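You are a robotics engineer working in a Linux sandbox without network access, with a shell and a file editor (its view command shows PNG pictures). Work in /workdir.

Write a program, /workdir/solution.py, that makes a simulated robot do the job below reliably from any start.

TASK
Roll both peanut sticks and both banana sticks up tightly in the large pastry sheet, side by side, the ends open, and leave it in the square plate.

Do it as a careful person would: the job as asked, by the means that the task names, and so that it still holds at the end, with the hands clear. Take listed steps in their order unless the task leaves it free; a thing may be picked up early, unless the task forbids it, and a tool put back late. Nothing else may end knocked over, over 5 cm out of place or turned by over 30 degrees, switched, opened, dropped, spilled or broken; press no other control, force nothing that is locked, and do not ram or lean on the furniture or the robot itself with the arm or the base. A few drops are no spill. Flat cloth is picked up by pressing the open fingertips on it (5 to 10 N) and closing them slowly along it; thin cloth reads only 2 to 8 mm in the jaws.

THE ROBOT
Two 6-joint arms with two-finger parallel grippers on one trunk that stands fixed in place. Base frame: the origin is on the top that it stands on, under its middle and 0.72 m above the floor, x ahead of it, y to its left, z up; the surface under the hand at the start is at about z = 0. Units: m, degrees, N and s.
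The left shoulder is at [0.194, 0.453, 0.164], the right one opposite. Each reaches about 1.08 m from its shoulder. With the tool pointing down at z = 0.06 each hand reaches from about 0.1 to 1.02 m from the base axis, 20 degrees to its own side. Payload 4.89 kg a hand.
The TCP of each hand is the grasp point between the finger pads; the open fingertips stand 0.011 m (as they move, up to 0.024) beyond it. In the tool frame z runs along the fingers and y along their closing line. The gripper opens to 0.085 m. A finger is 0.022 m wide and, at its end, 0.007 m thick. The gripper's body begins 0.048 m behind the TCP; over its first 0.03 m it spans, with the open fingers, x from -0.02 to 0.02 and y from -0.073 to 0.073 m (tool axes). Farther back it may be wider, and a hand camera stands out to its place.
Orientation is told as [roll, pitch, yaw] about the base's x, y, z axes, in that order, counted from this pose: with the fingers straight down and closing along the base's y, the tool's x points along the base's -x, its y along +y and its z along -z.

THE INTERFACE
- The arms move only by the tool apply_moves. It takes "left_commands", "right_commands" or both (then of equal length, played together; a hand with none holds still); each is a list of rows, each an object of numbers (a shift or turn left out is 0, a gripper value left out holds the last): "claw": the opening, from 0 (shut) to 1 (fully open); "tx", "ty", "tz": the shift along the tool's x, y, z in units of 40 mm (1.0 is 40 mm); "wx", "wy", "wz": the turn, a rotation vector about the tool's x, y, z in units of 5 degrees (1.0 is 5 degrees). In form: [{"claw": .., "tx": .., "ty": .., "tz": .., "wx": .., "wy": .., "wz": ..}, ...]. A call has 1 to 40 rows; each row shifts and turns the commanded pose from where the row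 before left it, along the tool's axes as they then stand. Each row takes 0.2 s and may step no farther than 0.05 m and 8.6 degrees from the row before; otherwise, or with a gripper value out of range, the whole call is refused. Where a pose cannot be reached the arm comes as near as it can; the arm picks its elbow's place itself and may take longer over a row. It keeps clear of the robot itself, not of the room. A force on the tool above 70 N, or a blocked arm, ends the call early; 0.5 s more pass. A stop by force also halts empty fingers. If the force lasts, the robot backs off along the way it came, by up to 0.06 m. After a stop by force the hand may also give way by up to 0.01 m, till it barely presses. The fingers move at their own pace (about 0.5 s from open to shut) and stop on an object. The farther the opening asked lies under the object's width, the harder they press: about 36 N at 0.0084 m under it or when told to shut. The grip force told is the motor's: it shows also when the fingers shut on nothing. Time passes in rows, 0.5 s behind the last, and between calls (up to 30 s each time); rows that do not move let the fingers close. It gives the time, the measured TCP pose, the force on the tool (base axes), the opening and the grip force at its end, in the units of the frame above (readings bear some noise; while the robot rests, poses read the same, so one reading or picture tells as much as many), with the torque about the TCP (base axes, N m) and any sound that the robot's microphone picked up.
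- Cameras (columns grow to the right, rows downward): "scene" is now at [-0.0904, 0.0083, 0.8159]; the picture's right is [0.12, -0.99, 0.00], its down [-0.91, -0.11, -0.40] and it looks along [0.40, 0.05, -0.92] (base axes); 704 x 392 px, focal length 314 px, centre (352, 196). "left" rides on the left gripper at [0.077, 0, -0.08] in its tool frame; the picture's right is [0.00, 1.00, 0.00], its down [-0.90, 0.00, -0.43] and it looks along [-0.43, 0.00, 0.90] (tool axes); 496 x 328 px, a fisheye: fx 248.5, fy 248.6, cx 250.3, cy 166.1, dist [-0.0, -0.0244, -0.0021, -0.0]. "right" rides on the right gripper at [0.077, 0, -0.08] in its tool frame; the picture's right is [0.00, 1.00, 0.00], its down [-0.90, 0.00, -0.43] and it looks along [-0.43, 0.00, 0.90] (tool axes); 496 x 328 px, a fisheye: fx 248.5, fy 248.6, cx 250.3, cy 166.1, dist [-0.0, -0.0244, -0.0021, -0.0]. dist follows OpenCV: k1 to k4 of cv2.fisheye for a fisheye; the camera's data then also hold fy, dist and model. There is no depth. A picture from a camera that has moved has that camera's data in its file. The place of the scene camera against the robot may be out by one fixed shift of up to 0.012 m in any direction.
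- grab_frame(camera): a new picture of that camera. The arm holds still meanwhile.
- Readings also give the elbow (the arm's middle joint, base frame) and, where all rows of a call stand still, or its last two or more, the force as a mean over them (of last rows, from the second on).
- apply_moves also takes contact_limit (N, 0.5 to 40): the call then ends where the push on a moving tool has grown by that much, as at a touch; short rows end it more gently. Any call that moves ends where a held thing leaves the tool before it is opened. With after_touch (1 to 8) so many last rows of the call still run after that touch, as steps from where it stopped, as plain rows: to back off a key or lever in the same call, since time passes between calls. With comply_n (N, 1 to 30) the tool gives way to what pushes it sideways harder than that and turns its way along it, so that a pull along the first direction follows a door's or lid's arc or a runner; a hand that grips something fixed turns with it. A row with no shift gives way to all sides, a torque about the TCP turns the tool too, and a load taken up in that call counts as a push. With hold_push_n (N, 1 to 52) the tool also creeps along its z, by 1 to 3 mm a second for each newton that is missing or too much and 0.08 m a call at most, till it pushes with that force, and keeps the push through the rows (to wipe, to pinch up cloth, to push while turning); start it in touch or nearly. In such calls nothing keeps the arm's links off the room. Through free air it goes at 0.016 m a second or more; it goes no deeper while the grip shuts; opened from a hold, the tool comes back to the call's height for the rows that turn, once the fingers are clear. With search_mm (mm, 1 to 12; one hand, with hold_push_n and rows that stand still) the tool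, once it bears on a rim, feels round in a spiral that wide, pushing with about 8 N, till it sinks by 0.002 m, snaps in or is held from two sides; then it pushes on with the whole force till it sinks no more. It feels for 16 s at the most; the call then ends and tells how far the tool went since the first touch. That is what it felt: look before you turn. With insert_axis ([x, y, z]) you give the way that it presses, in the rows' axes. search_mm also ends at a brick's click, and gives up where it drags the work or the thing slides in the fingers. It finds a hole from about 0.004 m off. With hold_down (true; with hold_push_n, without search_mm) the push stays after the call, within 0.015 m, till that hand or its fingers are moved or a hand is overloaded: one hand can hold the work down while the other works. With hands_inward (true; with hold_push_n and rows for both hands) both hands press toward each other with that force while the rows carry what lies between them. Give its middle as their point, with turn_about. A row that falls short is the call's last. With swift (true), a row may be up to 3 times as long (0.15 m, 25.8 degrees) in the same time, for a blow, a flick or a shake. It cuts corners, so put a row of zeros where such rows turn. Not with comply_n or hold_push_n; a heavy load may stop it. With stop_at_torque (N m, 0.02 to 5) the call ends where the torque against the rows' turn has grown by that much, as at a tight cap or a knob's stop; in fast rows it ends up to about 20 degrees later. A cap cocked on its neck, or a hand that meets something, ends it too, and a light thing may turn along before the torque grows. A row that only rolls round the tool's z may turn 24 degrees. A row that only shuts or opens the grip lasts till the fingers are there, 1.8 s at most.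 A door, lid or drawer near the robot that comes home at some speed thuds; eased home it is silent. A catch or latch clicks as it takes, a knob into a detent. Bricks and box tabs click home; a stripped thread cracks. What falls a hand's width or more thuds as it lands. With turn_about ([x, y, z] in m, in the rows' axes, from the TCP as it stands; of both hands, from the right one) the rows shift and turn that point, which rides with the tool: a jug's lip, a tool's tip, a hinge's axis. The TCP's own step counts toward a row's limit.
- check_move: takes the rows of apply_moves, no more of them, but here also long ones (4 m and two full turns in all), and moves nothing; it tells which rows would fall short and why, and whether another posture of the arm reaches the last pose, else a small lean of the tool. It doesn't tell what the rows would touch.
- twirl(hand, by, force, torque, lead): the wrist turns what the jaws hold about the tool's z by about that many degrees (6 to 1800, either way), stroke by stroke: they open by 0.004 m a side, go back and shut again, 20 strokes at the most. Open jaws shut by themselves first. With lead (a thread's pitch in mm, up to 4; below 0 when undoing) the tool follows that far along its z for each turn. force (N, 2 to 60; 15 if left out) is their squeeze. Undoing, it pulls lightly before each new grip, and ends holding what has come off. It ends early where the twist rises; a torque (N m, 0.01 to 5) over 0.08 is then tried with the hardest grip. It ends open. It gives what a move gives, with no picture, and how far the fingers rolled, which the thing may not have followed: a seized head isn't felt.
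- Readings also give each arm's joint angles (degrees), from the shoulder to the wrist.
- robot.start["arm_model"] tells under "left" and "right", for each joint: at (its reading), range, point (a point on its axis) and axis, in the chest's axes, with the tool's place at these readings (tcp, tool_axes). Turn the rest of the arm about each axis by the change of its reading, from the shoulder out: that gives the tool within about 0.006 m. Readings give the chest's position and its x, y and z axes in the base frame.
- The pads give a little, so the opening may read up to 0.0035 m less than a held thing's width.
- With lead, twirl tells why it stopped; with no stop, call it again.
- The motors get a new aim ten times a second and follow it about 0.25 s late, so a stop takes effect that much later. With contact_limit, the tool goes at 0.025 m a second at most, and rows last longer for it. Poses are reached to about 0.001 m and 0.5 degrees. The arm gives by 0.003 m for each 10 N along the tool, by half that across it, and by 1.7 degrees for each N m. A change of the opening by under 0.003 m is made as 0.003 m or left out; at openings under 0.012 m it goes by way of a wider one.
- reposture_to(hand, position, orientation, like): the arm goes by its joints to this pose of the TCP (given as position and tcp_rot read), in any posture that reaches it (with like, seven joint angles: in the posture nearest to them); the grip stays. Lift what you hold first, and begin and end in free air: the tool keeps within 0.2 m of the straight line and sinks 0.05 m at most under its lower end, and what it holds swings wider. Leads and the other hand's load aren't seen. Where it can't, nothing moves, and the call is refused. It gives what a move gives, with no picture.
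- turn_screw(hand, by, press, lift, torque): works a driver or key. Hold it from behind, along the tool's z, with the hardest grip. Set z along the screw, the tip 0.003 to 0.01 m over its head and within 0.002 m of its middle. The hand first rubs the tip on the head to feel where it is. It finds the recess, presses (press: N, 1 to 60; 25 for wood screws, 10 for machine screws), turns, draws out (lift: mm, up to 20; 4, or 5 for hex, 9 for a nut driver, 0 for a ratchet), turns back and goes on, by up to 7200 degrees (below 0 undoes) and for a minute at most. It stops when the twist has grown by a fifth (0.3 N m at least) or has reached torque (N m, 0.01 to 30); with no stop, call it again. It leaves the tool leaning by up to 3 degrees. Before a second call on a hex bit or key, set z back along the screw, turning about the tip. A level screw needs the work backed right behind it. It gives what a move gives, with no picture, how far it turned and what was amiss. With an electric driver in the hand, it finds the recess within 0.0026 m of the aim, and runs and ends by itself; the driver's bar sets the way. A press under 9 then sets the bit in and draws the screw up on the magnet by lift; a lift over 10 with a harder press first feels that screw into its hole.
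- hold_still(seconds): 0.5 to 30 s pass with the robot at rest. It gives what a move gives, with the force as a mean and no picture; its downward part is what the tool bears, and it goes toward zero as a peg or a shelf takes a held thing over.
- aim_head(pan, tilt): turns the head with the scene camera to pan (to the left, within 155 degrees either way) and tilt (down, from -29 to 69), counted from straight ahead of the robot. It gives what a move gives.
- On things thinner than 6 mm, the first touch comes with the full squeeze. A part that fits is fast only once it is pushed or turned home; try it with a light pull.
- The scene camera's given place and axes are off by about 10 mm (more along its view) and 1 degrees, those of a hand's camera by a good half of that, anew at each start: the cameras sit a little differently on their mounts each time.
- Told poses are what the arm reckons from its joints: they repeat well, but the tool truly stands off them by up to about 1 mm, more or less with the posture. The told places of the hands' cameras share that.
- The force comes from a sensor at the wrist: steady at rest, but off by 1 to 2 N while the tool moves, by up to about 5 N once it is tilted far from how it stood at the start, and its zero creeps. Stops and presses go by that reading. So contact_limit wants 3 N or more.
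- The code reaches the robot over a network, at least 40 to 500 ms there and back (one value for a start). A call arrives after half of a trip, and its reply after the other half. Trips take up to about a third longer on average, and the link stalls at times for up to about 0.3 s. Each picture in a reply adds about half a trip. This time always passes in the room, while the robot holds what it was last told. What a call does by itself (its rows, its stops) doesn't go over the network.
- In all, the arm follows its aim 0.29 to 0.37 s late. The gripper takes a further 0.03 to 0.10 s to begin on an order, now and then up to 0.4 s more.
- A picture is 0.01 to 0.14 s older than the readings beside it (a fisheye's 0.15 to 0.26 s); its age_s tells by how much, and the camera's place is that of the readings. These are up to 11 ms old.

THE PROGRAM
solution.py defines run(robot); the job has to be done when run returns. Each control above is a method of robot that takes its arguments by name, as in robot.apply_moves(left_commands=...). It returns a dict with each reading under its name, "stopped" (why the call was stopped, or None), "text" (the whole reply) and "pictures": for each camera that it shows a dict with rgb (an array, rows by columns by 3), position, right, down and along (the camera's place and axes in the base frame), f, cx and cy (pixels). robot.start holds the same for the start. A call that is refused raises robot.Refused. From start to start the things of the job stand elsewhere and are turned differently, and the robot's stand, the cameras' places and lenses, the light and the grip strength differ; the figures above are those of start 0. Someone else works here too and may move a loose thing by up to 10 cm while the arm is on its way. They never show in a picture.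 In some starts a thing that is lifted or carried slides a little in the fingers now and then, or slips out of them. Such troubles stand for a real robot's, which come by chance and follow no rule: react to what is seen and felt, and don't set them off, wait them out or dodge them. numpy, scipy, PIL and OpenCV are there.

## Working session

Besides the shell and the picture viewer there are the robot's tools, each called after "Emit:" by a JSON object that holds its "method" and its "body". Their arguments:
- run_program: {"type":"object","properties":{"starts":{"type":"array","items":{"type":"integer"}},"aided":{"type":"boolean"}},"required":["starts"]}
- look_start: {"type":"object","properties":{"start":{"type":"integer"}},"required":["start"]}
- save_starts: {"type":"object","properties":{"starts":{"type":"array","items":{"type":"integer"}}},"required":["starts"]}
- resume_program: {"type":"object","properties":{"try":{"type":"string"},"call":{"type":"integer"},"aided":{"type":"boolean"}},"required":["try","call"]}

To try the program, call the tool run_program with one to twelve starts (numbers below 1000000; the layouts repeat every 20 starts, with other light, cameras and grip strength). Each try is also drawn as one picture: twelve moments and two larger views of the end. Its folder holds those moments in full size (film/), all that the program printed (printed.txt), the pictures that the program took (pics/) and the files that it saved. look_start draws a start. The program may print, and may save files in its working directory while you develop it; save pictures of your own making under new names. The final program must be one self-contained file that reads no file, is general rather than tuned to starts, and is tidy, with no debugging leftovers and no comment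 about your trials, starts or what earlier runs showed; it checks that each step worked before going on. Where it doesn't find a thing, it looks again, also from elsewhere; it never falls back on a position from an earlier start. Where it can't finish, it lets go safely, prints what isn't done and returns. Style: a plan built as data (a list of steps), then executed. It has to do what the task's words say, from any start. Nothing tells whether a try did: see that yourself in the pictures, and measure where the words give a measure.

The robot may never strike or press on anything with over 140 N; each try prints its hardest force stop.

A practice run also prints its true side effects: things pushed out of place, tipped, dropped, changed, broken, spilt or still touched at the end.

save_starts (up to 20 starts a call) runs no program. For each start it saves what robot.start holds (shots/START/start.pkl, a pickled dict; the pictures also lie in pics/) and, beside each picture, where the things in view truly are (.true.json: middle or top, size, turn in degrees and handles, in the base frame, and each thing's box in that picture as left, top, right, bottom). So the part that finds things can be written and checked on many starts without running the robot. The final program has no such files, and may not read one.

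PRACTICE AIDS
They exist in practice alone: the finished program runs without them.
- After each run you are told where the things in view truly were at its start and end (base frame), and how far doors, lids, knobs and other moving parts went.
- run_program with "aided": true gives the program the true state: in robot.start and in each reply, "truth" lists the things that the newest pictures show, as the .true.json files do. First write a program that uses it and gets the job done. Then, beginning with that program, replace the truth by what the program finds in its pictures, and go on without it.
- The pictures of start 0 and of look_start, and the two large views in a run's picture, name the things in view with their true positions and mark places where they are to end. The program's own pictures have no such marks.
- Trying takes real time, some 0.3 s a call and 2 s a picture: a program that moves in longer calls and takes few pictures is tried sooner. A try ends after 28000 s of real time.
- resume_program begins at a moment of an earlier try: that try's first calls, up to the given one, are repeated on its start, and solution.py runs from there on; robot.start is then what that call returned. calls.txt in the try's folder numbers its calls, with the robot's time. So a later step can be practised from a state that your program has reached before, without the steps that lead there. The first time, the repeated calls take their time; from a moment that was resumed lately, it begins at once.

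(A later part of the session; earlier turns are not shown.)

Emit:
{"method": "run_program", "body": {"starts": [0,4,7,10,12,13,14,15,16,17,18,19], "aided": true}}

```text
start 0: the program ran to its end; ended at 19 s after 12 calls; force stops 1, the hardest at 100 N; side effects: none; picture: runs/028_start0/film.png
truly, at the start (base frame, m): plate top [0.43, -0.151, 0.004], turned 90.0 degrees; large pastry sheet middle [0.181, 0.062, 0.008], its own corners [[0.075, 0.112, 0.008], [0.091, -0.012, 0.008], [0.287, 0.012, 0.008], [0.272, 0.136, 0.008]], 100% lying open; peanut stick middle [0.193, 0.344, 0.012], turned 0.0 degrees; peanut stick middle [0.193, 0.303, 0.012], turned 0.0 degrees; banana stick middle [0.193, 0.262, 0.012], turned 0.0 degrees; banana stick middle [0.193, 0.221, 0.012], turned 0.0 degrees; wide bowl middle [0.412, 0.073, 0.041], turned 90.0 degrees; pastry wrapper middle [0.433, 0.06, 0.011], its own corners [[0.46, 0.041, 0.022], [0.446, 0.085, 0.009], [0.405, 0.077, 0.008], [0.416, 0.039, 0.01]], 100% lying open; pastry wrapper middle [0.448, 0.088, 0.01], its own corners [[0.467, 0.068, 0.02], [0.458, 0.111, 0.027], [0.431, 0.107, 0.004], [0.431, 0.062, 0.004]], 93% lying open; pastry wrapper middle [0.43, 0.066, 0.009], its own corners [[0.464, 0.048, 0.023], [0.443, 0.091, 0.008], [0.398, 0.084, 0.006], [0.412, 0.042, 0.008]], 100% lying open; pastry wrapper middle [0.434, 0.073, 0.008], its own corners [[0.467, 0.057, 0.022], [0.449, 0.096, 0.011], [0.402, 0.088, 0.006], [0.414, 0.049, 0.008]], 100% lying open; pastry wrapper middle [0.419, 0.066, 0.01], its own corners [[0.455, 0.062, 0.014], [0.427, 0.097, 0.006], [0.385, 0.071, 0.006], [0.407, 0.034, 0.01]], 100% lying open; pastry wrapper middle [0.425, 0.049, 0.008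], its own corners [[0.449, 0.033, 0.019], [0.451, 0.071, 0.006], [0.395, 0.065, 0.005], [0.404, 0.028, 0.01]], 100% lying open; pastry wrapper middle [0.416, 0.053, 0.009], its own corners [[0.444, 0.036, 0.015], [0.437, 0.075, 0.008], [0.389, 0.069, 0.005], [0.393, 0.031, 0.01]], 100% lying open; pastry wrapper middle [0.412, 0.064, 0.01], its own corners [[0.441, 0.054, 0.012], [0.425, 0.09, 0.008], [0.386, 0.077, 0.006], [0.403, 0.034, 0.01]], 100% lying open; pastry wrapper middle [0.431, 0.077, 0.007], its own corners [[0.466, 0.066, 0.02], [0.445, 0.106, 0.012], [0.395, 0.085, 0.005], [0.413, 0.05, 0.008]], 100% lying open
truly, at the end (base frame, m): plate top [0.43, -0.151, 0.004], turned 90.0 degrees; large pastry sheet middle [0.181, 0.062, 0.008], its own corners [[0.075, 0.112, 0.008], [0.091, -0.012, 0.008], [0.287, 0.012, 0.008], [0.272, 0.136, 0.008]], 100% lying open; peanut stick middle [0.193, 0.344, 0.012], turned 0.0 degrees; peanut stick middle [0.193, 0.303, 0.012], turned 0.0 degrees; banana stick middle [0.193, 0.262, 0.012], turned 0.0 degrees; banana stick middle [0.193, 0.221, 0.012], turned 0.0 degrees; rolling board middle [0.181, 0.062, 0.004], turned -83.0 degrees; pastry wrapper middle [0.412, 0.064, 0.01], its own corners [[0.441, 0.054, 0.012], [0.425, 0.09, 0.008], [0.386, 0.077, 0.006], [0.403, 0.034, 0.01]], 100% lying open; wide bowl middle [0.412, 0.073, 0.041], turned 90.0 degrees; pastry wrapper middle [0.414, 0.044, 0.006], its own corners [[0.435, 0.035, 0.007], [0.416, 0.072, 0.004], [0.392, 0.052, 0.004], [0.411, 0.019, 0.019]], 100% lying open; pastry wrapper middle [0.416, 0.053, 0.009], its own corners [[0.444, 0.036, 0.015], [0.437, 0.075, 0.008], [0.389, 0.069, 0.005], [0.393, 0.031, 0.01]], 100% lying open; filling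 tray middle [0.193, 0.282, 0.006], turned -90.0 degrees; pastry wrapper middle [0.419, 0.066, 0.01], its own corners [[0.455, 0.062, 0.014], [0.427, 0.097, 0.006], [0.385, 0.071, 0.006], [0.407, 0.034, 0.01]], 100% lying open; pastry wrapper middle [0.425, 0.049, 0.008], its own corners [[0.449, 0.033, 0.019], [0.451, 0.071, 0.006], [0.395, 0.065, 0.005], [0.404, 0.028, 0.01]], 100% lying open; pastry wrapper middle [0.43, 0.066, 0.009], its own corners [[0.464, 0.048, 0.023], [0.443, 0.091, 0.008], [0.398, 0.084, 0.006], [0.412, 0.042, 0.008]], 100% lying open; pastry wrapper middle [0.431, 0.077, 0.007], its own corners [[0.466, 0.066, 0.02], [0.445, 0.106, 0.012], [0.395, 0.085, 0.005], [0.413, 0.05, 0.008]], 100% lying open
HALT press

start 4: the program ran to its end; ended at 112 s after 66 calls; force stops 0; side effects: none; picture: runs/028_start4/film.png
truly, at the start (base frame, m): plate top [0.43, -0.151, 0.004], turned 90.0 degrees; large pastry sheet middle [0.199, 0.058, 0.008], its own corners [[0.101, 0.122, 0.008], [0.099, -0.003, 0.008], [0.297, -0.006, 0.008], [0.299, 0.119, 0.008]], 100% lying open; peanut stick middle [0.187, 0.328, 0.012], turned 0.0 degrees; peanut stick middle [0.186, 0.287, 0.012], turned 0.0 degrees; banana stick middle [0.186, 0.246, 0.012], turned 0.0 degrees; banana stick middle [0.186, 0.205, 0.012], turned 0.0 degrees; wide bowl middle [0.412, 0.073, 0.041], turned 90.0 degrees; pastry wrapper middle [0.433, 0.06, 0.011], its own corners [[0.46, 0.041, 0.022], [0.446, 0.085, 0.009], [0.405, 0.077, 0.008], [0.416, 0.039, 0.01]], 100% lying open; pastry wrapper middle [0.448, 0.088, 0.01], its own corners [[0.467, 0.068, 0.02], [0.458, 0.111, 0.027], [0.431, 0.107, 0.004], [0.431, 0.062, 0.004]], 93% lying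 open; pastry wrapper middle [0.43, 0.066, 0.009], its own corners [[0.464, 0.048, 0.023], [0.443, 0.091, 0.008], [0.398, 0.084, 0.006], [0.412, 0.042, 0.008]], 100% lying open; pastry wrapper middle [0.434, 0.073, 0.008], its own corners [[0.467, 0.057, 0.022], [0.449, 0.096, 0.011], [0.402, 0.088, 0.006], [0.414, 0.049, 0.008]], 100% lying open; pastry wrapper middle [0.425, 0.049, 0.008], its own corners [[0.449, 0.033, 0.019], [0.451, 0.071, 0.006], [0.395, 0.065, 0.005], [0.404, 0.028, 0.01]], 100% lying open; pastry wrapper middle [0.419, 0.066, 0.01], its own corners [[0.455, 0.062, 0.014], [0.427, 0.097, 0.006], [0.385, 0.071, 0.006], [0.407, 0.034, 0.01]], 100% lying open; pastry wrapper middle [0.416, 0.053, 0.009], its own corners [[0.444, 0.036, 0.015], [0.437, 0.075, 0.008], [0.389, 0.069, 0.005], [0.393, 0.031, 0.01]], 100% lying open; pastry wrapper middle [0.412, 0.064, 0.01], its own corners [[0.441, 0.054, 0.012], [0.425, 0.09, 0.008], [0.386, 0.077, 0.006], [0.403, 0.034, 0.01]], 100% lying open; pastry wrapper middle [0.431, 0.077, 0.007], its own corners [[0.466, 0.066, 0.02], [0.445, 0.106, 0.012], [0.395, 0.085, 0.005], [0.413, 0.05, 0.008]], 100% lying open
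truly, at the end (base frame, m): plate top [0.43, -0.151, 0.004], turned 90.0 degrees; large pastry sheet middle [0.201, 0.037, 0.025], its own corners [[0.144, 0.042, 0.053], [0.266, 0.025, 0.05], [0.263, 0.024, 0.054], [0.146, 0.011, 0.025]], 35% lying open; square plate middle [0.43, -0.151, 0.018], turned 90.0 degrees; peanut roll middle [0.464, -0.115, 0.009], turned 123.0 degrees; peanut roll middle [0.471, -0.104, 0.009], turned 123.0 degrees; peanut roll middle [0.48, -0.097, 0.009], turned 123.0 degrees; peanut roll middle [0.488, -0.091, 0.011], turned 126.0 degrees; pastry wrapper middle [0.414, 0.044, 0.006], its own corners [[0.435, 0.035, 0.007], [0.416, 0.072, 0.004], [0.392, 0.052, 0.004], [0.411, 0.019, 0.019]], 100% lying open; pastry wrapper middle [0.416, 0.053, 0.009], its own corners [[0.444, 0.036, 0.015], [0.437, 0.075, 0.008], [0.389, 0.069, 0.005], [0.393, 0.031, 0.01]], 100% lying open; pastry wrapper middle [0.419, 0.049, 0.006], its own corners [[0.426, 0.025, 0.014], [0.445, 0.051, 0.005], [0.414, 0.078, 0.004], [0.391, 0.045, 0.005]], 100% lying open; pastry wrapper middle [0.425, 0.049, 0.008], its own corners [[0.449, 0.033, 0.019], [0.451, 0.071, 0.006], [0.395, 0.065, 0.005], [0.404, 0.028, 0.01]], 100% lying open; pastry wrapper middle [0.424, 0.051, 0.006], its own corners [[0.438, 0.029, 0.015], [0.451, 0.065, 0.005], [0.41, 0.076, 0.005], [0.398, 0.037, 0.006]], 100% lying open; wide bowl middle [0.412, 0.073, 0.041], turned 90.0 degrees; pastry wrapper middle [0.408, 0.061, 0.006], its own corners [[0.411, 0.033, 0.009], [0.435, 0.065, 0.006], [0.406, 0.089, 0.004], [0.38, 0.057, 0.004]], 100% lying open; pastry wrapper middle [0.412, 0.064, 0.01], its own corners [[0.441, 0.054, 0.012], [0.425, 0.09, 0.008], [0.386, 0.077, 0.006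], [0.403, 0.034, 0.01]], 100% lying open; pastry wrapper middle [0.433, 0.06, 0.011], its own corners [[0.46, 0.041, 0.022], [0.446, 0.085, 0.009], [0.405, 0.077, 0.008], [0.416, 0.039, 0.01]], 100% lying open

start 7: the program ran to its end; ended at 24 s after 13 calls; force stops 1, the hardest at 123 N; side effects: none; picture: runs/028_start7/film.png
truly, at the start (base frame, m): plate top [0.43, -0.151, 0.004], turned 90.0 degrees; large pastry sheet middle [0.184, 0.05, 0.008], its own corners [[0.091, 0.122, 0.008], [0.079, -0.003, 0.008], [0.276, -0.022, 0.008], [0.288, 0.102, 0.008]], 100% lying open; peanut stick middle [0.183, 0.342, 0.012], turned 1.0 degrees; peanut stick middle [0.184, 0.301, 0.012], turned 1.0 degrees; banana stick middle [0.185, 0.26, 0.012], turned 1.0 degrees; banana stick middle [0.186, 0.219, 0.012], turned 1.0 degrees; wide bowl middle [0.412, 0.073, 0.041], turned 90.0 degrees; pastry wrapper middle [0.433, 0.06, 0.011], its own corners [[0.46, 0.041, 0.022], [0.446, 0.085, 0.009], [0.405, 0.077, 0.008], [0.416, 0.039, 0.01]], 100% lying open; pastry wrapper middle [0.43, 0.066, 0.009], its own corners [[0.464, 0.048, 0.023], [0.443, 0.091, 0.008], [0.398, 0.084, 0.006], [0.412, 0.042, 0.008]], 100% lying open; pastry wrapper middle [0.448, 0.088, 0.01], its own corners [[0.467, 0.068, 0.02], [0.458, 0.111, 0.027], [0.431, 0.107, 0.004], [0.431, 0.062, 0.004]], 93% lying open; pastry wrapper middle [0.425, 0.049, 0.008], its own corners [[0.449, 0.033, 0.019], [0.451, 0.071, 0.006], [0.395, 0.065, 0.005], [0.404, 0.028, 0.01]], 100% lying open; pastry wrapper middle [0.434, 0.073, 0.008], its own corners [[0.467, 0.057, 0.022], [0.449, 0.096, 0.011], [0.402, 0.088, 0.006], [0.414, 0.049, 0.008]], 100% lying open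; pastry wrapper middle [0.419, 0.066, 0.01], its own corners [[0.455, 0.062, 0.014], [0.427, 0.097, 0.006], [0.385, 0.071, 0.006], [0.407, 0.034, 0.01]], 100% lying open; pastry wrapper middle [0.416, 0.053, 0.009], its own corners [[0.444, 0.036, 0.015], [0.437, 0.075, 0.008], [0.389, 0.069, 0.005], [0.393, 0.031, 0.01]], 100% lying open; pastry wrapper middle [0.412, 0.064, 0.01], its own corners [[0.441, 0.054, 0.012], [0.425, 0.09, 0.008], [0.386, 0.077, 0.006], [0.403, 0.034, 0.01]], 100% lying open; pastry wrapper middle [0.431, 0.077, 0.007], its own corners [[0.466, 0.066, 0.02], [0.445, 0.106, 0.012], [0.395, 0.085, 0.005], [0.413, 0.05, 0.008]], 100% lying open
truly, at the end (base frame, m): plate top [0.43, -0.151, 0.004], turned 90.0 degrees; large pastry sheet middle [0.184, 0.05, 0.008], its own corners [[0.091, 0.122, 0.008], [0.079, -0.003, 0.008], [0.276, -0.022, 0.008], [0.288, 0.102, 0.008]], 100% lying open; peanut stick middle [0.183, 0.342, 0.012], turned 1.0 degrees; peanut stick middle [0.184, 0.301, 0.012], turned 1.0 degrees; banana stick middle [0.185, 0.26, 0.012], turned 1.0 degrees; banana stick middle [0.186, 0.219, 0.012], turned 1.0 degrees; rolling board middle [0.184, 0.05, 0.004], turned -96.0 degrees; pastry wrapper middle [0.412, 0.064, 0.01], its own corners [[0.441, 0.054, 0.012], [0.425, 0.09, 0.008], [0.386, 0.077, 0.006], [0.403, 0.034, 0.01]], 100% lying open; wide bowl middle [0.412, 0.073, 0.041], turned 90.0 degrees; pastry wrapper middle [0.414, 0.044, 0.006], its own corners [[0.435, 0.035, 0.007], [0.416, 0.072, 0.004], [0.392, 0.052, 0.004], [0.411, 0.019, 0.019]], 100% lying open; pastry wrapper middle [0.416, 0.053, 0.009], its own corners [[0.444, 0.036, 0.015], [0.437, 0.075, 0.008], [0.389, 0.069, 0.005], [0.393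, 0.031, 0.01]], 100% lying open; pastry wrapper middle [0.419, 0.066, 0.01], its own corners [[0.455, 0.062, 0.014], [0.427, 0.097, 0.006], [0.385, 0.071, 0.006], [0.407, 0.034, 0.01]], 100% lying open; pastry wrapper middle [0.425, 0.049, 0.008], its own corners [[0.449, 0.033, 0.019], [0.451, 0.071, 0.006], [0.395, 0.065, 0.005], [0.404, 0.028, 0.01]], 100% lying open; pastry wrapper middle [0.43, 0.066, 0.009], its own corners [[0.464, 0.048, 0.023], [0.443, 0.091, 0.008], [0.398, 0.084, 0.006], [0.412, 0.042, 0.008]], 100% lying open; filling tray middle [0.184, 0.28, 0.006], turned -89.0 degrees; pastry wrapper middle [0.433, 0.06, 0.011], its own corners [[0.46, 0.041, 0.022], [0.446, 0.085, 0.009], [0.405, 0.077, 0.008], [0.416, 0.039, 0.01]], 100% lying open
HALT twist

start 10: the program ran to its end; ended at 90 s after 62 calls; force stops 0; side effects: none; picture: runs/028_start10/film.png
truly, at the start (base frame, m): plate top [0.48, -0.151, 0.004], turned 90.0 degrees; large pastry sheet middle [0.25, 0.043, 0.008], its own corners [[0.167, 0.125, 0.008], [0.14, 0.003, 0.008], [0.334, -0.039, 0.008], [0.36, 0.083, 0.008]], 100% lying open; peanut stick middle [0.24, 0.333, 0.012], turned 4.0 degrees; peanut stick middle [0.242, 0.292, 0.012], turned 4.0 degrees; banana stick middle [0.245, 0.251, 0.012], turned 4.0 degrees; banana stick middle [0.248, 0.21, 0.012], turned 4.0 degrees; wide bowl middle [0.462, 0.073, 0.041], turned 90.0 degrees; pastry wrapper middle [0.483, 0.06, 0.011], its own corners [[0.51, 0.041, 0.022], [0.496, 0.085, 0.009], [0.455, 0.077, 0.008], [0.466, 0.039, 0.01]], 100% lying open; pastry wrapper middle [0.466, 0.053, 0.009], its own corners [[0.494, 0.036, 0.015], [0.487, 0.075, 0.008], [0.439, 0.069, 0.005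], [0.443, 0.031, 0.01]], 100% lying open; pastry wrapper middle [0.475, 0.049, 0.008], its own corners [[0.499, 0.033, 0.019], [0.501, 0.071, 0.006], [0.445, 0.065, 0.005], [0.454, 0.028, 0.01]], 100% lying open; pastry wrapper middle [0.462, 0.064, 0.01], its own corners [[0.491, 0.054, 0.012], [0.475, 0.09, 0.008], [0.436, 0.077, 0.006], [0.453, 0.034, 0.01]], 100% lying open; pastry wrapper middle [0.469, 0.066, 0.01], its own corners [[0.505, 0.062, 0.014], [0.477, 0.097, 0.006], [0.435, 0.071, 0.006], [0.457, 0.034, 0.01]], 100% lying open; pastry wrapper middle [0.464, 0.044, 0.006], its own corners [[0.485, 0.035, 0.007], [0.466, 0.072, 0.004], [0.442, 0.052, 0.004], [0.461, 0.019, 0.019]], 100% lying open; pastry wrapper middle [0.48, 0.066, 0.009], its own corners [[0.514, 0.048, 0.023], [0.493, 0.091, 0.008], [0.448, 0.084, 0.006], [0.462, 0.042, 0.008]], 100% lying open; pastry wrapper middle [0.462, 0.068, 0.009], its own corners [[0.487, 0.051, 0.011], [0.484, 0.094, 0.006], [0.439, 0.082, 0.006], [0.437, 0.043, 0.006]], 100% lying open; pastry wrapper middle [0.484, 0.073, 0.008], its own corners [[0.517, 0.057, 0.022], [0.499, 0.096, 0.011], [0.452, 0.088, 0.006], [0.464, 0.049, 0.008]], 100% lying open
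truly, at the end (base frame, m): plate top [0.48, -0.151, 0.004], turned 90.0 degrees; large pastry sheet middle [0.247, 0.02, 0.01], its own corners [[0.168, -0.059, 0.005], [0.29, -0.084, 0.006], [0.323, 0.087, 0.008], [0.201, 0.111, 0.008]], 90% lying open; peanut stick middle [0.252, 0.047, 0.017], turned -11.0 degrees; peanut stick middle [0.251, 0.03, 0.017], turned -11.0 degrees; banana stick middle [0.252, 0.047, 0.033], turned -11.0 degrees; banana stick middle [0.25, 0.03, 0.033], turned -11.0 degrees; rolling board middle [0.25, 0.042, 0.004], turned -102.0 degrees; filling tray middle [0.244, 0.271, 0.006], turned -86.0 degrees; wide bowl middle [0.462, 0.073, 0.041], turned 90.0 degrees; pastry wrapper middle [0.462, 0.064, 0.01], its own corners [[0.491, 0.054, 0.012], [0.475, 0.09, 0.008], [0.436, 0.077, 0.006], [0.453, 0.034, 0.01]], 100% lying open; pastry wrapper middle [0.466, 0.053, 0.009], its own corners [[0.494, 0.036, 0.015], [0.487, 0.075, 0.008], [0.439, 0.069, 0.005], [0.443, 0.031, 0.01]], 100% lying open; pastry wrapper middle [0.483, 0.06, 0.011], its own corners [[0.51, 0.041, 0.022], [0.496, 0.085, 0.009], [0.455, 0.077, 0.008], [0.466, 0.039, 0.01]], 100% lying open; ribbed bowl middle [0.47, 0.229, 0.041], turned 90.0 degrees; square plate middle [0.48, -0.151, 0.018], turned 90.0 degrees; peanut roll middle [0.521, -0.104, 0.009], turned 123.0 degrees; peanut roll middle [0.514, -0.115, 0.009], turned 123.0 degrees
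HALT no edge

start 12: the program ran to its end; ended at 103 s after 64 calls; force stops 0; side effects: none; picture: runs/028_start12/film.png
truly, at the start (base frame, m): plate top [0.485, -0.203, 0.004], turned 90.0 degrees; large pastry sheet middle [0.269, 0.002, 0.008], its own corners [[0.171, 0.066, 0.008], [0.169, -0.059, 0.008], [0.367, -0.062, 0.008], [0.369, 0.063, 0.008]], 100% lying open; peanut stick middle [0.243, 0.294, 0.012], turned 0.0 degrees; peanut stick middle [0.243, 0.253, 0.012], turned 0.0 degrees; banana stick middle [0.243, 0.212, 0.012], turned 0.0 degrees; banana stick middle [0.243, 0.171, 0.012], turned 0.0 degrees; wide bowl middle [0.462, 0.023, 0.041], turned 90.0 degrees; pastry wrapper middle [0.483, 0.01, 0.011], its own corners [[0.51, -0.009, 0.022], [0.496, 0.035, 0.009], [0.455, 0.027, 0.008], [0.466, -0.011, 0.01]], 100% lying open; peanut roll middle [0.619, 0.031, 0.009], turned 106.0 degrees; pastry wrapper middle [0.498, 0.038, 0.01], its own corners [[0.517, 0.018, 0.02], [0.508, 0.061, 0.027], [0.481, 0.057, 0.004], [0.481, 0.012, 0.004]], 93% lying open; pastry wrapper middle [0.48, 0.016, 0.009], its own corners [[0.514, -0.002, 0.023], [0.493, 0.041, 0.008], [0.448, 0.034, 0.006], [0.462, -0.008, 0.008]], 100% lying open; pastry wrapper middle [0.484, 0.023, 0.008], its own corners [[0.517, 0.007, 0.022], [0.499, 0.046, 0.011], [0.452, 0.038, 0.006], [0.464, -0.001, 0.008]], 100% lying open; pastry wrapper middle [0.475, -0.001, 0.008], its own corners [[0.499, -0.017, 0.019], [0.501, 0.021, 0.006], [0.445, 0.015, 0.005], [0.454, -0.022, 0.01]], 100% lying open; pastry wrapper middle [0.469, 0.016, 0.01], its own corners [[0.505, 0.012, 0.014], [0.477, 0.047, 0.006], [0.435, 0.021, 0.006], [0.457, -0.016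, 0.01]], 100% lying open; pastry wrapper middle [0.481, 0.027, 0.007], its own corners [[0.516, 0.016, 0.02], [0.495, 0.056, 0.012], [0.445, 0.035, 0.005], [0.463, 0.0, 0.008]], 100% lying open; pastry wrapper middle [0.466, 0.003, 0.009], its own corners [[0.494, -0.014, 0.015], [0.487, 0.025, 0.008], [0.439, 0.019, 0.005], [0.443, -0.019, 0.01]], 100% lying open
truly, at the end (base frame, m): plate top [0.485, -0.203, 0.004], turned 90.0 degrees; large pastry sheet middle [0.272, -0.029, 0.025], its own corners [[0.208, -0.038, 0.048], [0.332, -0.031, 0.048], [0.331, -0.045, 0.031], [0.213, -0.041, 0.052]], 37% lying open; peanut stick middle [0.272, -0.024, 0.018], turned -1.0 degrees; square plate middle [0.485, -0.203, 0.018], turned 90.0 degrees; peanut roll middle [0.519, -0.167, 0.009], turned 123.0 degrees; peanut roll middle [0.526, -0.156, 0.009], turned 123.0 degrees; peanut roll middle [0.536, -0.149, 0.009], turned 123.0 degrees; peanut roll middle [0.544, -0.143, 0.011], turned 126.0 degrees; pastry wrapper middle [0.469, -0.001, 0.006], its own corners [[0.476, -0.025, 0.014], [0.495, 0.001, 0.005], [0.464, 0.028, 0.004], [0.441, -0.005, 0.005]], 100% lying open; pastry wrapper middle [0.466, 0.003, 0.009], its own corners [[0.494, -0.014, 0.015], [0.487, 0.025, 0.008], [0.439, 0.019, 0.005], [0.443, -0.019, 0.01]], 100% lying open; pastry wrapper middle [0.475, -0.001, 0.008], its own corners [[0.499, -0.017, 0.019], [0.501, 0.021, 0.006], [0.445, 0.015, 0.005], [0.454, -0.022, 0.01]], 100% lying open; pastry wrapper middle [0.474, 0.001, 0.006], its own corners [[0.488, -0.021, 0.015], [0.501, 0.015, 0.005], [0.46, 0.026, 0.005], [0.448, -0.013, 0.006]], 100% lying open; wide bowl middle [0.462, 0.023, 0.041], turned 90.0 degrees; pastry wrapper middle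 [0.462, 0.014, 0.01], its own corners [[0.491, 0.004, 0.012], [0.475, 0.04, 0.008], [0.436, 0.027, 0.006], [0.453, -0.016, 0.01]], 100% lying open; pastry wrapper middle [0.483, 0.01, 0.011], its own corners [[0.51, -0.009, 0.022], [0.496, 0.035, 0.009], [0.455, 0.027, 0.008], [0.466, -0.011, 0.01]], 100% lying open; pastry wrapper middle [0.469, 0.016, 0.01], its own corners [[0.505, 0.012, 0.014], [0.477, 0.047, 0.006], [0.435, 0.021, 0.006], [0.457, -0.016, 0.01]], 100% lying open

start 13: the program ran to its end; ended at 97 s after 62 calls; force stops 0; side effects: none; picture: runs/028_start13/film.png
truly, at the start (base frame, m): plate top [0.43, -0.251, 0.004], turned 90.0 degrees; large pastry sheet middle [0.221, -0.03, 0.008], its own corners [[0.122, 0.032, 0.008], [0.122, -0.092, 0.008], [0.32, -0.092, 0.008], [0.32, 0.032, 0.008]], 100% lying open; peanut stick middle [0.193, 0.244, 0.012], turned 0.0 degrees; peanut stick middle [0.193, 0.203, 0.012], turned 0.0 degrees; banana stick middle [0.193, 0.162, 0.012], turned 0.0 degrees; banana stick middle [0.193, 0.121, 0.012], turned 0.0 degrees; wide bowl middle [0.412, -0.027, 0.041], turned 90.0 degrees; pastry wrapper middle [0.448, -0.012, 0.01], its own corners [[0.467, -0.032, 0.02], [0.458, 0.011, 0.027], [0.431, 0.007, 0.004], [0.431, -0.038, 0.004]], 93% lying open; pastry wrapper middle [0.433, -0.04, 0.011], its own corners [[0.46, -0.059, 0.022], [0.446, -0.015, 0.009], [0.405, -0.023, 0.008], [0.416, -0.061, 0.01]], 100% lying open; pastry wrapper middle [0.434, -0.027, 0.008], its own corners [[0.467, -0.043, 0.022], [0.449, -0.004, 0.011], [0.402, -0.012, 0.006], [0.414, -0.051, 0.008]], 100% lying open; pastry wrapper middle [0.43, -0.034, 0.009], its own corners [[0.464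, -0.052, 0.023], [0.443, -0.009, 0.008], [0.398, -0.016, 0.006], [0.412, -0.058, 0.008]], 100% lying open; pastry wrapper middle [0.419, -0.034, 0.01], its own corners [[0.455, -0.038, 0.014], [0.427, -0.003, 0.006], [0.385, -0.029, 0.006], [0.407, -0.066, 0.01]], 100% lying open; pastry wrapper middle [0.431, -0.023, 0.007], its own corners [[0.466, -0.034, 0.02], [0.445, 0.006, 0.012], [0.395, -0.015, 0.005], [0.413, -0.05, 0.008]], 100% lying open; pastry wrapper middle [0.412, -0.036, 0.01], its own corners [[0.441, -0.046, 0.012], [0.425, -0.01, 0.008], [0.386, -0.023, 0.006], [0.403, -0.066, 0.01]], 100% lying open; pastry wrapper middle [0.412, -0.032, 0.009], its own corners [[0.437, -0.049, 0.011], [0.434, -0.006, 0.006], [0.389, -0.018, 0.006], [0.387, -0.057, 0.006]], 100% lying open; pastry wrapper middle [0.416, -0.047, 0.009], its own corners [[0.444, -0.064, 0.015], [0.437, -0.025, 0.008], [0.389, -0.031, 0.005], [0.393, -0.069, 0.01]], 100% lying open
truly, at the end (base frame, m): plate top [0.43, -0.251, 0.004], turned 90.0 degrees; large pastry sheet middle [0.221, -0.053, 0.011], its own corners [[0.165, -0.149, 0.004], [0.29, -0.141, 0.007], [0.268, 0.033, 0.008], [0.163, 0.022, 0.009]], 84% lying open; peanut stick middle [0.219, -0.028, 0.017], turned 3.0 degrees; peanut stick middle [0.22, -0.044, 0.017], turned 3.0 degrees; banana stick middle [0.22, -0.028, 0.033], turned 3.0 degrees; banana stick middle [0.22, -0.044, 0.033], turned 3.0 degrees; rolling board middle [0.221, -0.03, 0.004], turned -90.0 degrees; filling tray middle [0.193, 0.182, 0.006], turned -90.0 degrees; wide bowl middle [0.412, -0.027, 0.041], turned 90.0 degrees; pastry wrapper middle [0.412, -0.036, 0.01], its own corners [[0.441, -0.046, 0.012], [0.425, -0.01, 0.008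], [0.386, -0.023, 0.006], [0.403, -0.066, 0.01]], 100% lying open; pastry wrapper middle [0.416, -0.047, 0.009], its own corners [[0.444, -0.064, 0.015], [0.437, -0.025, 0.008], [0.389, -0.031, 0.005], [0.393, -0.069, 0.01]], 100% lying open; ribbed bowl middle [0.42, 0.129, 0.041], turned 90.0 degrees; pastry wrapper middle [0.425, -0.051, 0.008], its own corners [[0.449, -0.067, 0.019], [0.451, -0.029, 0.006], [0.395, -0.035, 0.005], [0.404, -0.072, 0.01]], 100% lying open; pastry wrapper middle [0.448, -0.012, 0.01], its own corners [[0.467, -0.032, 0.02], [0.458, 0.011, 0.027], [0.431, 0.007, 0.004], [0.431, -0.038, 0.004]], 93% lying open; pastry brush middle [0.195, 0.39, 0.006], turned -94.0 degrees; peanut roll middle [0.471, -0.204, 0.009], turned 123.0 degrees
HALT no edge

start 14: the program ran to its end; ended at 106 s after 66 calls; force stops 0; side effects: none; picture: runs/028_start14/film.png
truly, at the start (base frame, m): plate top [0.43, -0.251, 0.004], turned 90.0 degrees; large pastry sheet middle [0.203, -0.035, 0.008], its own corners [[0.104, 0.028, 0.008], [0.103, -0.097, 0.008], [0.301, -0.098, 0.008], [0.302, 0.027, 0.008]], 100% lying open; peanut stick middle [0.193, 0.244, 0.012], turned 0.0 degrees; peanut stick middle [0.193, 0.203, 0.012], turned 0.0 degrees; banana stick middle [0.193, 0.162, 0.012], turned 0.0 degrees; banana stick middle [0.193, 0.121, 0.012], turned 0.0 degrees; wide bowl middle [0.412, -0.027, 0.041], turned 90.0 degrees; pastry wrapper middle [0.448, -0.012, 0.01], its own corners [[0.467, -0.032, 0.02], [0.458, 0.011, 0.027], [0.431, 0.007, 0.004], [0.431, -0.038, 0.004]], 93% lying open; pastry wrapper middle [0.433, -0.04, 0.011], its own corners [[0.46, -0.059, 0.022], [0.446, -0.015, 0.009], [0.405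, -0.023, 0.008], [0.416, -0.061, 0.01]], 100% lying open; pastry wrapper middle [0.434, -0.027, 0.008], its own corners [[0.467, -0.043, 0.022], [0.449, -0.004, 0.011], [0.402, -0.012, 0.006], [0.414, -0.051, 0.008]], 100% lying open; pastry wrapper middle [0.43, -0.034, 0.009], its own corners [[0.464, -0.052, 0.023], [0.443, -0.009, 0.008], [0.398, -0.016, 0.006], [0.412, -0.058, 0.008]], 100% lying open; pastry wrapper middle [0.431, -0.023, 0.007], its own corners [[0.466, -0.034, 0.02], [0.445, 0.006, 0.012], [0.395, -0.015, 0.005], [0.413, -0.05, 0.008]], 100% lying open; pastry wrapper middle [0.419, -0.034, 0.01], its own corners [[0.455, -0.038, 0.014], [0.427, -0.003, 0.006], [0.385, -0.029, 0.006], [0.407, -0.066, 0.01]], 100% lying open; pastry wrapper middle [0.412, -0.036, 0.01], its own corners [[0.441, -0.046, 0.012], [0.425, -0.01, 0.008], [0.386, -0.023, 0.006], [0.403, -0.066, 0.01]], 100% lying open; pastry wrapper middle [0.412, -0.032, 0.009], its own corners [[0.437, -0.049, 0.011], [0.434, -0.006, 0.006], [0.389, -0.018, 0.006], [0.387, -0.057, 0.006]], 100% lying open; pastry wrapper middle [0.425, -0.051, 0.008], its own corners [[0.449, -0.067, 0.019], [0.451, -0.029, 0.006], [0.395, -0.035, 0.005], [0.404, -0.072, 0.01]], 100% lying open
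truly, at the end (base frame, m): plate top [0.43, -0.251, 0.004], turned 90.0 degrees; large pastry sheet middle [0.402, -0.231, 0.016], its own corners [[0.343, -0.211, 0.054], [0.37, -0.166, 0.022], [0.474, -0.286, 0.018], [0.398, -0.2, 0.046]], 37% lying open; peanut stick middle [0.426, -0.254, 0.013], turned -58.0 degrees; peanut stick middle [0.412, -0.262, 0.013], turned -58.0 degrees; banana stick middle [0.418, -0.259, 0.029], turned -58.0 degrees; banana stick middle [0.213, -0.161, 0.008], turned -1.0 degrees; square plate middle [0.43, -0.251, 0.018], turned 90.0 degrees; peanut roll middle [0.464, -0.215, 0.009], turned 123.0 degrees; peanut roll middle [0.471, -0.204, 0.009], turned 123.0 degrees; peanut roll middle [0.48, -0.197, 0.009], turned 123.0 degrees; peanut roll middle [0.488, -0.191, 0.011], turned 126.0 degrees; pastry wrapper middle [0.414, -0.056, 0.006], its own corners [[0.435, -0.065, 0.007], [0.416, -0.028, 0.004], [0.392, -0.048, 0.004], [0.411, -0.081, 0.019]], 100% lying open; pastry wrapper middle [0.416, -0.047, 0.009], its own corners [[0.444, -0.064, 0.015], [0.437, -0.025, 0.008], [0.389, -0.031, 0.005], [0.393, -0.069, 0.01]], 100% lying open; pastry wrapper middle [0.419, -0.051, 0.006], its own corners [[0.426, -0.075, 0.014], [0.445, -0.049, 0.005], [0.414, -0.022, 0.004], [0.391, -0.055, 0.005]], 100% lying open; pastry wrapper middle [0.425, -0.051, 0.008], its own corners [[0.449, -0.067, 0.019], [0.451, -0.029, 0.006], [0.395, -0.035, 0.005], [0.404, -0.072, 0.01]], 100% lying open; wide bowl middle [0.412, -0.027, 0.041], turned 90.0 degrees

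start 15: the program ran to its end; ended at 87 s after 62 calls; force stops 0; side effects: none; picture: runs/028_start15/film.png
truly, at the start (base frame, m): plate top [0.48, -0.201, 0.004], turned 90.0 degrees; large pastry sheet middle [0.235, -0.013, 0.008], its own corners [[0.158, 0.075, 0.008], [0.122, -0.045, 0.008], [0.312, -0.102, 0.008], [0.348, 0.018, 0.008]], 100% lying open; peanut stick middle [0.243, 0.294, 0.012], turned 0.0 degrees; peanut stick middle [0.243, 0.253, 0.012], turned 0.0 degrees; banana stick middle [0.243, 0.212, 0.012], turned 0.0 degrees; banana stick middle [0.243, 0.171, 0.012], turned 0.0 degrees; wide bowl middle [0.462, 0.023, 0.041], turned 90.0 degrees; peanut middle [0.43, 0.148, 0.023], turned 103.0 degrees; peanut middle [0.444, 0.139, 0.021], turned -14.0 degrees; pastry wrapper middle [0.462, 0.014, 0.01], its own corners [[0.491, 0.004, 0.012], [0.475, 0.04, 0.008], [0.436, 0.027, 0.006], [0.453, -0.016, 0.01]], 100% lying open; pastry brush middle [0.245, 0.44, 0.006], turned -94.0 degrees; pastry wrapper middle [0.469, 0.016, 0.01], its own corners [[0.505, 0.012, 0.014], [0.477, 0.047, 0.006], [0.435, 0.021, 0.006], [0.457, -0.016, 0.01]], 100% lying open; peanut middle [0.431, 0.158, 0.023], turned 95.0 degrees; peanut middle [0.463, 0.134, 0.02], turned 14.0 degrees; peanut middle [0.449, 0.153, 0.023], turned -28.0 degrees; pastry wrapper middle [0.466, 0.003, 0.009], its own corners [[0.494, -0.014, 0.015], [0.487, 0.025, 0.008], [0.439, 0.019, 0.005], [0.443, -0.019, 0.01]], 100% lying open
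truly, at the end (base frame, m): plate top [0.48, -0.201, 0.004], turned 90.0 degrees; large pastry sheet middle [0.229, -0.038, 0.011], its own corners [[0.144, -0.108, 0.006], [0.264, -0.142, 0.007], [0.305, 0.018, 0.019], [0.196, 0.054, 0.009]], 84% lying open; peanut stick middle [0.238, -0.01, 0.017], turned -16.0 degrees; peanut stick middle [0.232, -0.026, 0.017], turned -16.0 degrees; banana stick middle [0.237, -0.01, 0.033], turned -16.0 degrees; banana stick middle [0.232, -0.026, 0.033], turned -16.0 degrees; rolling board middle [0.235, -0.015, 0.004], turned -107.0 degrees; filling tray middle [0.243, 0.233, 0.006], turned -90.0 degrees; wide bowl middle [0.462, 0.023, 0.041], turned 90.0 degrees; ribbed bowl middle [0.47, 0.179, 0.041], turned 90.0 degrees; square plate middle [0.48, -0.201, 0.018], turned 90.0 degrees; peanut roll middle [0.514, -0.165, 0.009], turned 123.0 degrees; peanut roll middle [0.521, -0.154, 0.009], turned 123.0 degrees; peanut roll middle [0.53, -0.147, 0.009], turned 123.0 degrees; peanut roll middle [0.538, -0.141, 0.011], turned 126.0 degrees; water tub middle [0.597, 0.215, 0.038], turned 90.0 degrees
HALT no edge

start 16: the program ran to its end; ended at 128 s after 73 calls; force stops 0; side effects: none; picture: runs/028_start16/film.png
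truly, at the start (base frame, m): plate top [0.48, -0.201, 0.004], turned 90.0 degrees; large pastry sheet middle [0.256, 0.012, 0.008], its own corners [[0.163, 0.084, 0.008], [0.151, -0.041, 0.008], [0.348, -0.06, 0.008], [0.36, 0.064, 0.008]], 100% lying open; peanut stick middle [0.243, 0.294, 0.012], turned 0.0 degrees; peanut stick middle [0.243, 0.253, 0.012], turned 0.0 degrees; banana stick middle [0.243, 0.212, 0.012], turned 0.0 degrees; banana stick middle [0.243, 0.171, 0.012], turned 0.0 degrees; wide bowl middle [0.462, 0.023, 0.041], turned 90.0 degrees; pastry wrapper middle [0.498, 0.038, 0.01], its own corners [[0.517, 0.018, 0.02], [0.508, 0.061, 0.027], [0.481, 0.057, 0.004], [0.481, 0.012, 0.004]], 93% lying open; peanut roll middle [0.619, 0.031, 0.009], turned 106.0 degrees; pastry wrapper middle [0.483, 0.01, 0.011], its own corners [[0.51, -0.009, 0.022], [0.496, 0.035, 0.009], [0.455, 0.027, 0.008], [0.466, -0.011, 0.01]], 100% lying open; pastry wrapper middle [0.484, 0.023, 0.008], its own corners [[0.517, 0.007, 0.022], [0.499, 0.046, 0.011], [0.452, 0.038, 0.006], [0.464, -0.001, 0.008]], 100% lying open; pastry wrapper middle [0.48, 0.016, 0.009], its own corners [[0.514, -0.002, 0.023], [0.493, 0.041, 0.008], [0.448, 0.034, 0.006], [0.462, -0.008, 0.008]], 100% lying open; pastry wrapper middle [0.481, 0.027, 0.007], its own corners [[0.516, 0.016, 0.02], [0.495, 0.056, 0.012], [0.445, 0.035, 0.005], [0.463, 0.0, 0.008]], 100% lying open; pastry wrapper middle [0.469, 0.016, 0.01], its own corners [[0.505, 0.012, 0.014], [0.477, 0.047, 0.006], [0.435, 0.021, 0.006], [0.457, -0.016, 0.01]], 100% lying open; pastry wrapper middle [0.475, -0.001, 0.008], its own corners [[0.499, -0.017, 0.019], [0.501, 0.021, 0.006], [0.445, 0.015, 0.005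], [0.454, -0.022, 0.01]], 100% lying open; pastry wrapper middle [0.466, 0.003, 0.009], its own corners [[0.494, -0.014, 0.015], [0.487, 0.025, 0.008], [0.439, 0.019, 0.005], [0.443, -0.019, 0.01]], 100% lying open
truly, at the end (base frame, m): plate top [0.48, -0.201, 0.004], turned 90.0 degrees; large pastry sheet middle [0.255, -0.012, 0.024], its own corners [[0.191, -0.03, 0.048], [0.31, -0.037, 0.055], [0.313, -0.036, 0.033], [0.198, -0.03, 0.024]], 37% lying open; square plate middle [0.48, -0.201, 0.018], turned 90.0 degrees; peanut roll middle [0.514, -0.165, 0.009], turned 123.0 degrees; peanut roll middle [0.521, -0.154, 0.009], turned 123.0 degrees; peanut roll middle [0.53, -0.147, 0.009], turned 123.0 degrees; peanut roll middle [0.538, -0.141, 0.011], turned 126.0 degrees; pastry wrapper middle [0.466, 0.003, 0.009], its own corners [[0.494, -0.014, 0.015], [0.487, 0.025, 0.008], [0.439, 0.019, 0.005], [0.443, -0.019, 0.01]], 100% lying open; pastry wrapper middle [0.475, -0.001, 0.008], its own corners [[0.499, -0.017, 0.019], [0.501, 0.021, 0.006], [0.445, 0.015, 0.005], [0.454, -0.022, 0.01]], 100% lying open; pastry wrapper middle [0.474, 0.001, 0.006], its own corners [[0.488, -0.021, 0.015], [0.501, 0.015, 0.005], [0.46, 0.026, 0.005], [0.448, -0.013, 0.006]], 100% lying open; wide bowl middle [0.462, 0.023, 0.041], turned 90.0 degrees; pastry wrapper middle [0.462, 0.014, 0.01], its own corners [[0.491, 0.004, 0.012], [0.475, 0.04, 0.008], [0.436, 0.027, 0.006], [0.453, -0.016, 0.01]], 100% lying open; pastry wrapper middle [0.483, 0.01, 0.011], its own corners [[0.51, -0.009, 0.022], [0.496, 0.035, 0.009], [0.455, 0.027, 0.008], [0.466, -0.011, 0.01]], 100% lying open; pastry wrapper middle [0.469, 0.016, 0.01], its own corners [[0.505, 0.012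, 0.014], [0.477, 0.047, 0.006], [0.435, 0.021, 0.006], [0.457, -0.016, 0.01]], 100% lying open; pastry wrapper middle [0.462, 0.018, 0.009], its own corners [[0.487, 0.001, 0.011], [0.484, 0.044, 0.006], [0.439, 0.032, 0.006], [0.437, -0.007, 0.006]], 100% lying open; pastry wrapper middle [0.48, 0.016, 0.009], its own corners [[0.514, -0.002, 0.023], [0.493, 0.041, 0.008], [0.448, 0.034, 0.006], [0.462, -0.008, 0.008]], 100% lying open

start 17: the program ran to its end; ended at 131 s after 67 calls; force stops 0; side effects: none; picture: runs/028_start17/film.png
truly, at the start (base frame, m): plate top [0.48, -0.201, 0.004], turned 90.0 degrees; large pastry sheet middle [0.249, 0.003, 0.008], its own corners [[0.152, 0.07, 0.008], [0.147, -0.055, 0.008], [0.345, -0.063, 0.008], [0.35, 0.062, 0.008]], 100% lying open; peanut stick middle [0.243, 0.294, 0.012], turned 0.0 degrees; peanut stick middle [0.243, 0.253, 0.012], turned 0.0 degrees; banana stick middle [0.243, 0.212, 0.012], turned 0.0 degrees; banana stick middle [0.243, 0.171, 0.012], turned 0.0 degrees; wide bowl middle [0.462, 0.023, 0.041], turned 90.0 degrees; pastry wrapper middle [0.462, 0.014, 0.01], its own corners [[0.491, 0.004, 0.012], [0.475, 0.04, 0.008], [0.436, 0.027, 0.006], [0.453, -0.016, 0.01]], 100% lying open; pastry wrapper middle [0.483, 0.01, 0.011], its own corners [[0.51, -0.009, 0.022], [0.496, 0.035, 0.009], [0.455, 0.027, 0.008], [0.466, -0.011, 0.01]], 100% lying open; pastry wrapper middle [0.469, 0.016, 0.01], its own corners [[0.505, 0.012, 0.014], [0.477, 0.047, 0.006], [0.435, 0.021, 0.006], [0.457, -0.016, 0.01]], 100% lying open; pastry wrapper middle [0.498, 0.038, 0.01], its own corners [[0.517, 0.018, 0.02], [0.508, 0.061, 0.027], [0.481, 0.057, 0.004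], [0.481, 0.012, 0.004]], 93% lying open; pastry wrapper middle [0.48, 0.016, 0.009], its own corners [[0.514, -0.002, 0.023], [0.493, 0.041, 0.008], [0.448, 0.034, 0.006], [0.462, -0.008, 0.008]], 100% lying open; pastry wrapper middle [0.462, 0.018, 0.009], its own corners [[0.487, 0.001, 0.011], [0.484, 0.044, 0.006], [0.439, 0.032, 0.006], [0.437, -0.007, 0.006]], 100% lying open; pastry wrapper middle [0.484, 0.023, 0.008], its own corners [[0.517, 0.007, 0.022], [0.499, 0.046, 0.011], [0.452, 0.038, 0.006], [0.464, -0.001, 0.008]], 100% lying open; pastry wrapper middle [0.466, 0.003, 0.009], its own corners [[0.494, -0.014, 0.015], [0.487, 0.025, 0.008], [0.439, 0.019, 0.005], [0.443, -0.019, 0.01]], 100% lying open; pastry wrapper middle [0.481, 0.027, 0.007], its own corners [[0.516, 0.016, 0.02], [0.495, 0.056, 0.012], [0.445, 0.035, 0.005], [0.463, 0.0, 0.008]], 100% lying open
truly, at the end (base frame, m): plate top [0.48, -0.201, 0.004], turned 90.0 degrees; large pastry sheet middle [0.248, -0.02, 0.022], its own corners [[0.184, -0.079, 0.008], [0.309, -0.083, 0.008], [0.305, -0.031, 0.066], [0.192, -0.028, 0.066]], 53% lying open; peanut stick middle [0.249, -0.017, 0.017], turned -1.0 degrees; banana stick middle [0.247, -0.017, 0.033], turned -1.0 degrees; banana stick middle [0.249, -0.123, 0.008], turned -2.0 degrees; square plate middle [0.48, -0.201, 0.018], turned 90.0 degrees; peanut roll middle [0.514, -0.165, 0.009], turned 123.0 degrees; peanut roll middle [0.521, -0.154, 0.009], turned 123.0 degrees; peanut roll middle [0.53, -0.147, 0.009], turned 123.0 degrees; peanut roll middle [0.538, -0.141, 0.011], turned 126.0 degrees; pastry wrapper middle [0.464, -0.006, 0.006], its own corners [[0.485, -0.015, 0.007], [0.466, 0.022, 0.004], [0.442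, 0.002, 0.004], [0.461, -0.031, 0.019]], 100% lying open; pastry wrapper middle [0.466, 0.003, 0.009], its own corners [[0.494, -0.014, 0.015], [0.487, 0.025, 0.008], [0.439, 0.019, 0.005], [0.443, -0.019, 0.01]], 100% lying open; pastry wrapper middle [0.469, -0.001, 0.006], its own corners [[0.476, -0.025, 0.014], [0.495, 0.001, 0.005], [0.464, 0.028, 0.004], [0.441, -0.005, 0.005]], 100% lying open; pastry wrapper middle [0.475, -0.001, 0.008], its own corners [[0.499, -0.017, 0.019], [0.501, 0.021, 0.006], [0.445, 0.015, 0.005], [0.454, -0.022, 0.01]], 100% lying open; wide bowl middle [0.462, 0.023, 0.041], turned 90.0 degrees; pastry wrapper middle [0.462, 0.014, 0.01], its own corners [[0.491, 0.004, 0.012], [0.475, 0.04, 0.008], [0.436, 0.027, 0.006], [0.453, -0.016, 0.01]], 100% lying open

start 18: the program ran to its end; ended at 106 s after 64 calls; force stops 0; side effects: none; picture: runs/028_start18/film.png
truly, at the start (base frame, m): plate top [0.488, -0.205, 0.004], turned 89.0 degrees; large pastry sheet middle [0.235, -0.007, 0.008], its own corners [[0.143, 0.065, 0.008], [0.13, -0.059, 0.008], [0.327, -0.079, 0.008], [0.34, 0.045, 0.008]], 100% lying open; peanut stick middle [0.243, 0.294, 0.012], turned 0.0 degrees; peanut stick middle [0.243, 0.253, 0.012], turned 0.0 degrees; banana stick middle [0.243, 0.212, 0.012], turned 0.0 degrees; banana stick middle [0.243, 0.171, 0.012], turned 0.0 degrees; wide bowl middle [0.462, 0.023, 0.041], turned 90.0 degrees; pastry wrapper middle [0.483, 0.01, 0.011], its own corners [[0.51, -0.009, 0.022], [0.496, 0.035, 0.009], [0.455, 0.027, 0.008], [0.466, -0.011, 0.01]], 100% lying open; pastry wrapper middle [0.462, 0.014, 0.01], its own corners [[0.491, 0.004, 0.012], [0.475, 0.04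, 0.008], [0.436, 0.027, 0.006], [0.453, -0.016, 0.01]], 100% lying open; pastry wrapper middle [0.466, 0.003, 0.009], its own corners [[0.494, -0.014, 0.015], [0.487, 0.025, 0.008], [0.439, 0.019, 0.005], [0.443, -0.019, 0.01]], 100% lying open; pastry wrapper middle [0.469, 0.016, 0.01], its own corners [[0.505, 0.012, 0.014], [0.477, 0.047, 0.006], [0.435, 0.021, 0.006], [0.457, -0.016, 0.01]], 100% lying open; pastry wrapper middle [0.475, -0.001, 0.008], its own corners [[0.499, -0.017, 0.019], [0.501, 0.021, 0.006], [0.445, 0.015, 0.005], [0.454, -0.022, 0.01]], 100% lying open; pastry wrapper middle [0.48, 0.016, 0.009], its own corners [[0.514, -0.002, 0.023], [0.493, 0.041, 0.008], [0.448, 0.034, 0.006], [0.462, -0.008, 0.008]], 100% lying open; pastry wrapper middle [0.462, 0.018, 0.009], its own corners [[0.487, 0.001, 0.011], [0.484, 0.044, 0.006], [0.439, 0.032, 0.006], [0.437, -0.007, 0.006]], 100% lying open; pastry wrapper middle [0.464, -0.006, 0.006], its own corners [[0.485, -0.015, 0.007], [0.466, 0.022, 0.004], [0.442, 0.002, 0.004], [0.461, -0.031, 0.019]], 100% lying open; pastry wrapper middle [0.484, 0.023, 0.008], its own corners [[0.517, 0.007, 0.022], [0.499, 0.046, 0.011], [0.452, 0.038, 0.006], [0.464, -0.001, 0.008]], 100% lying open
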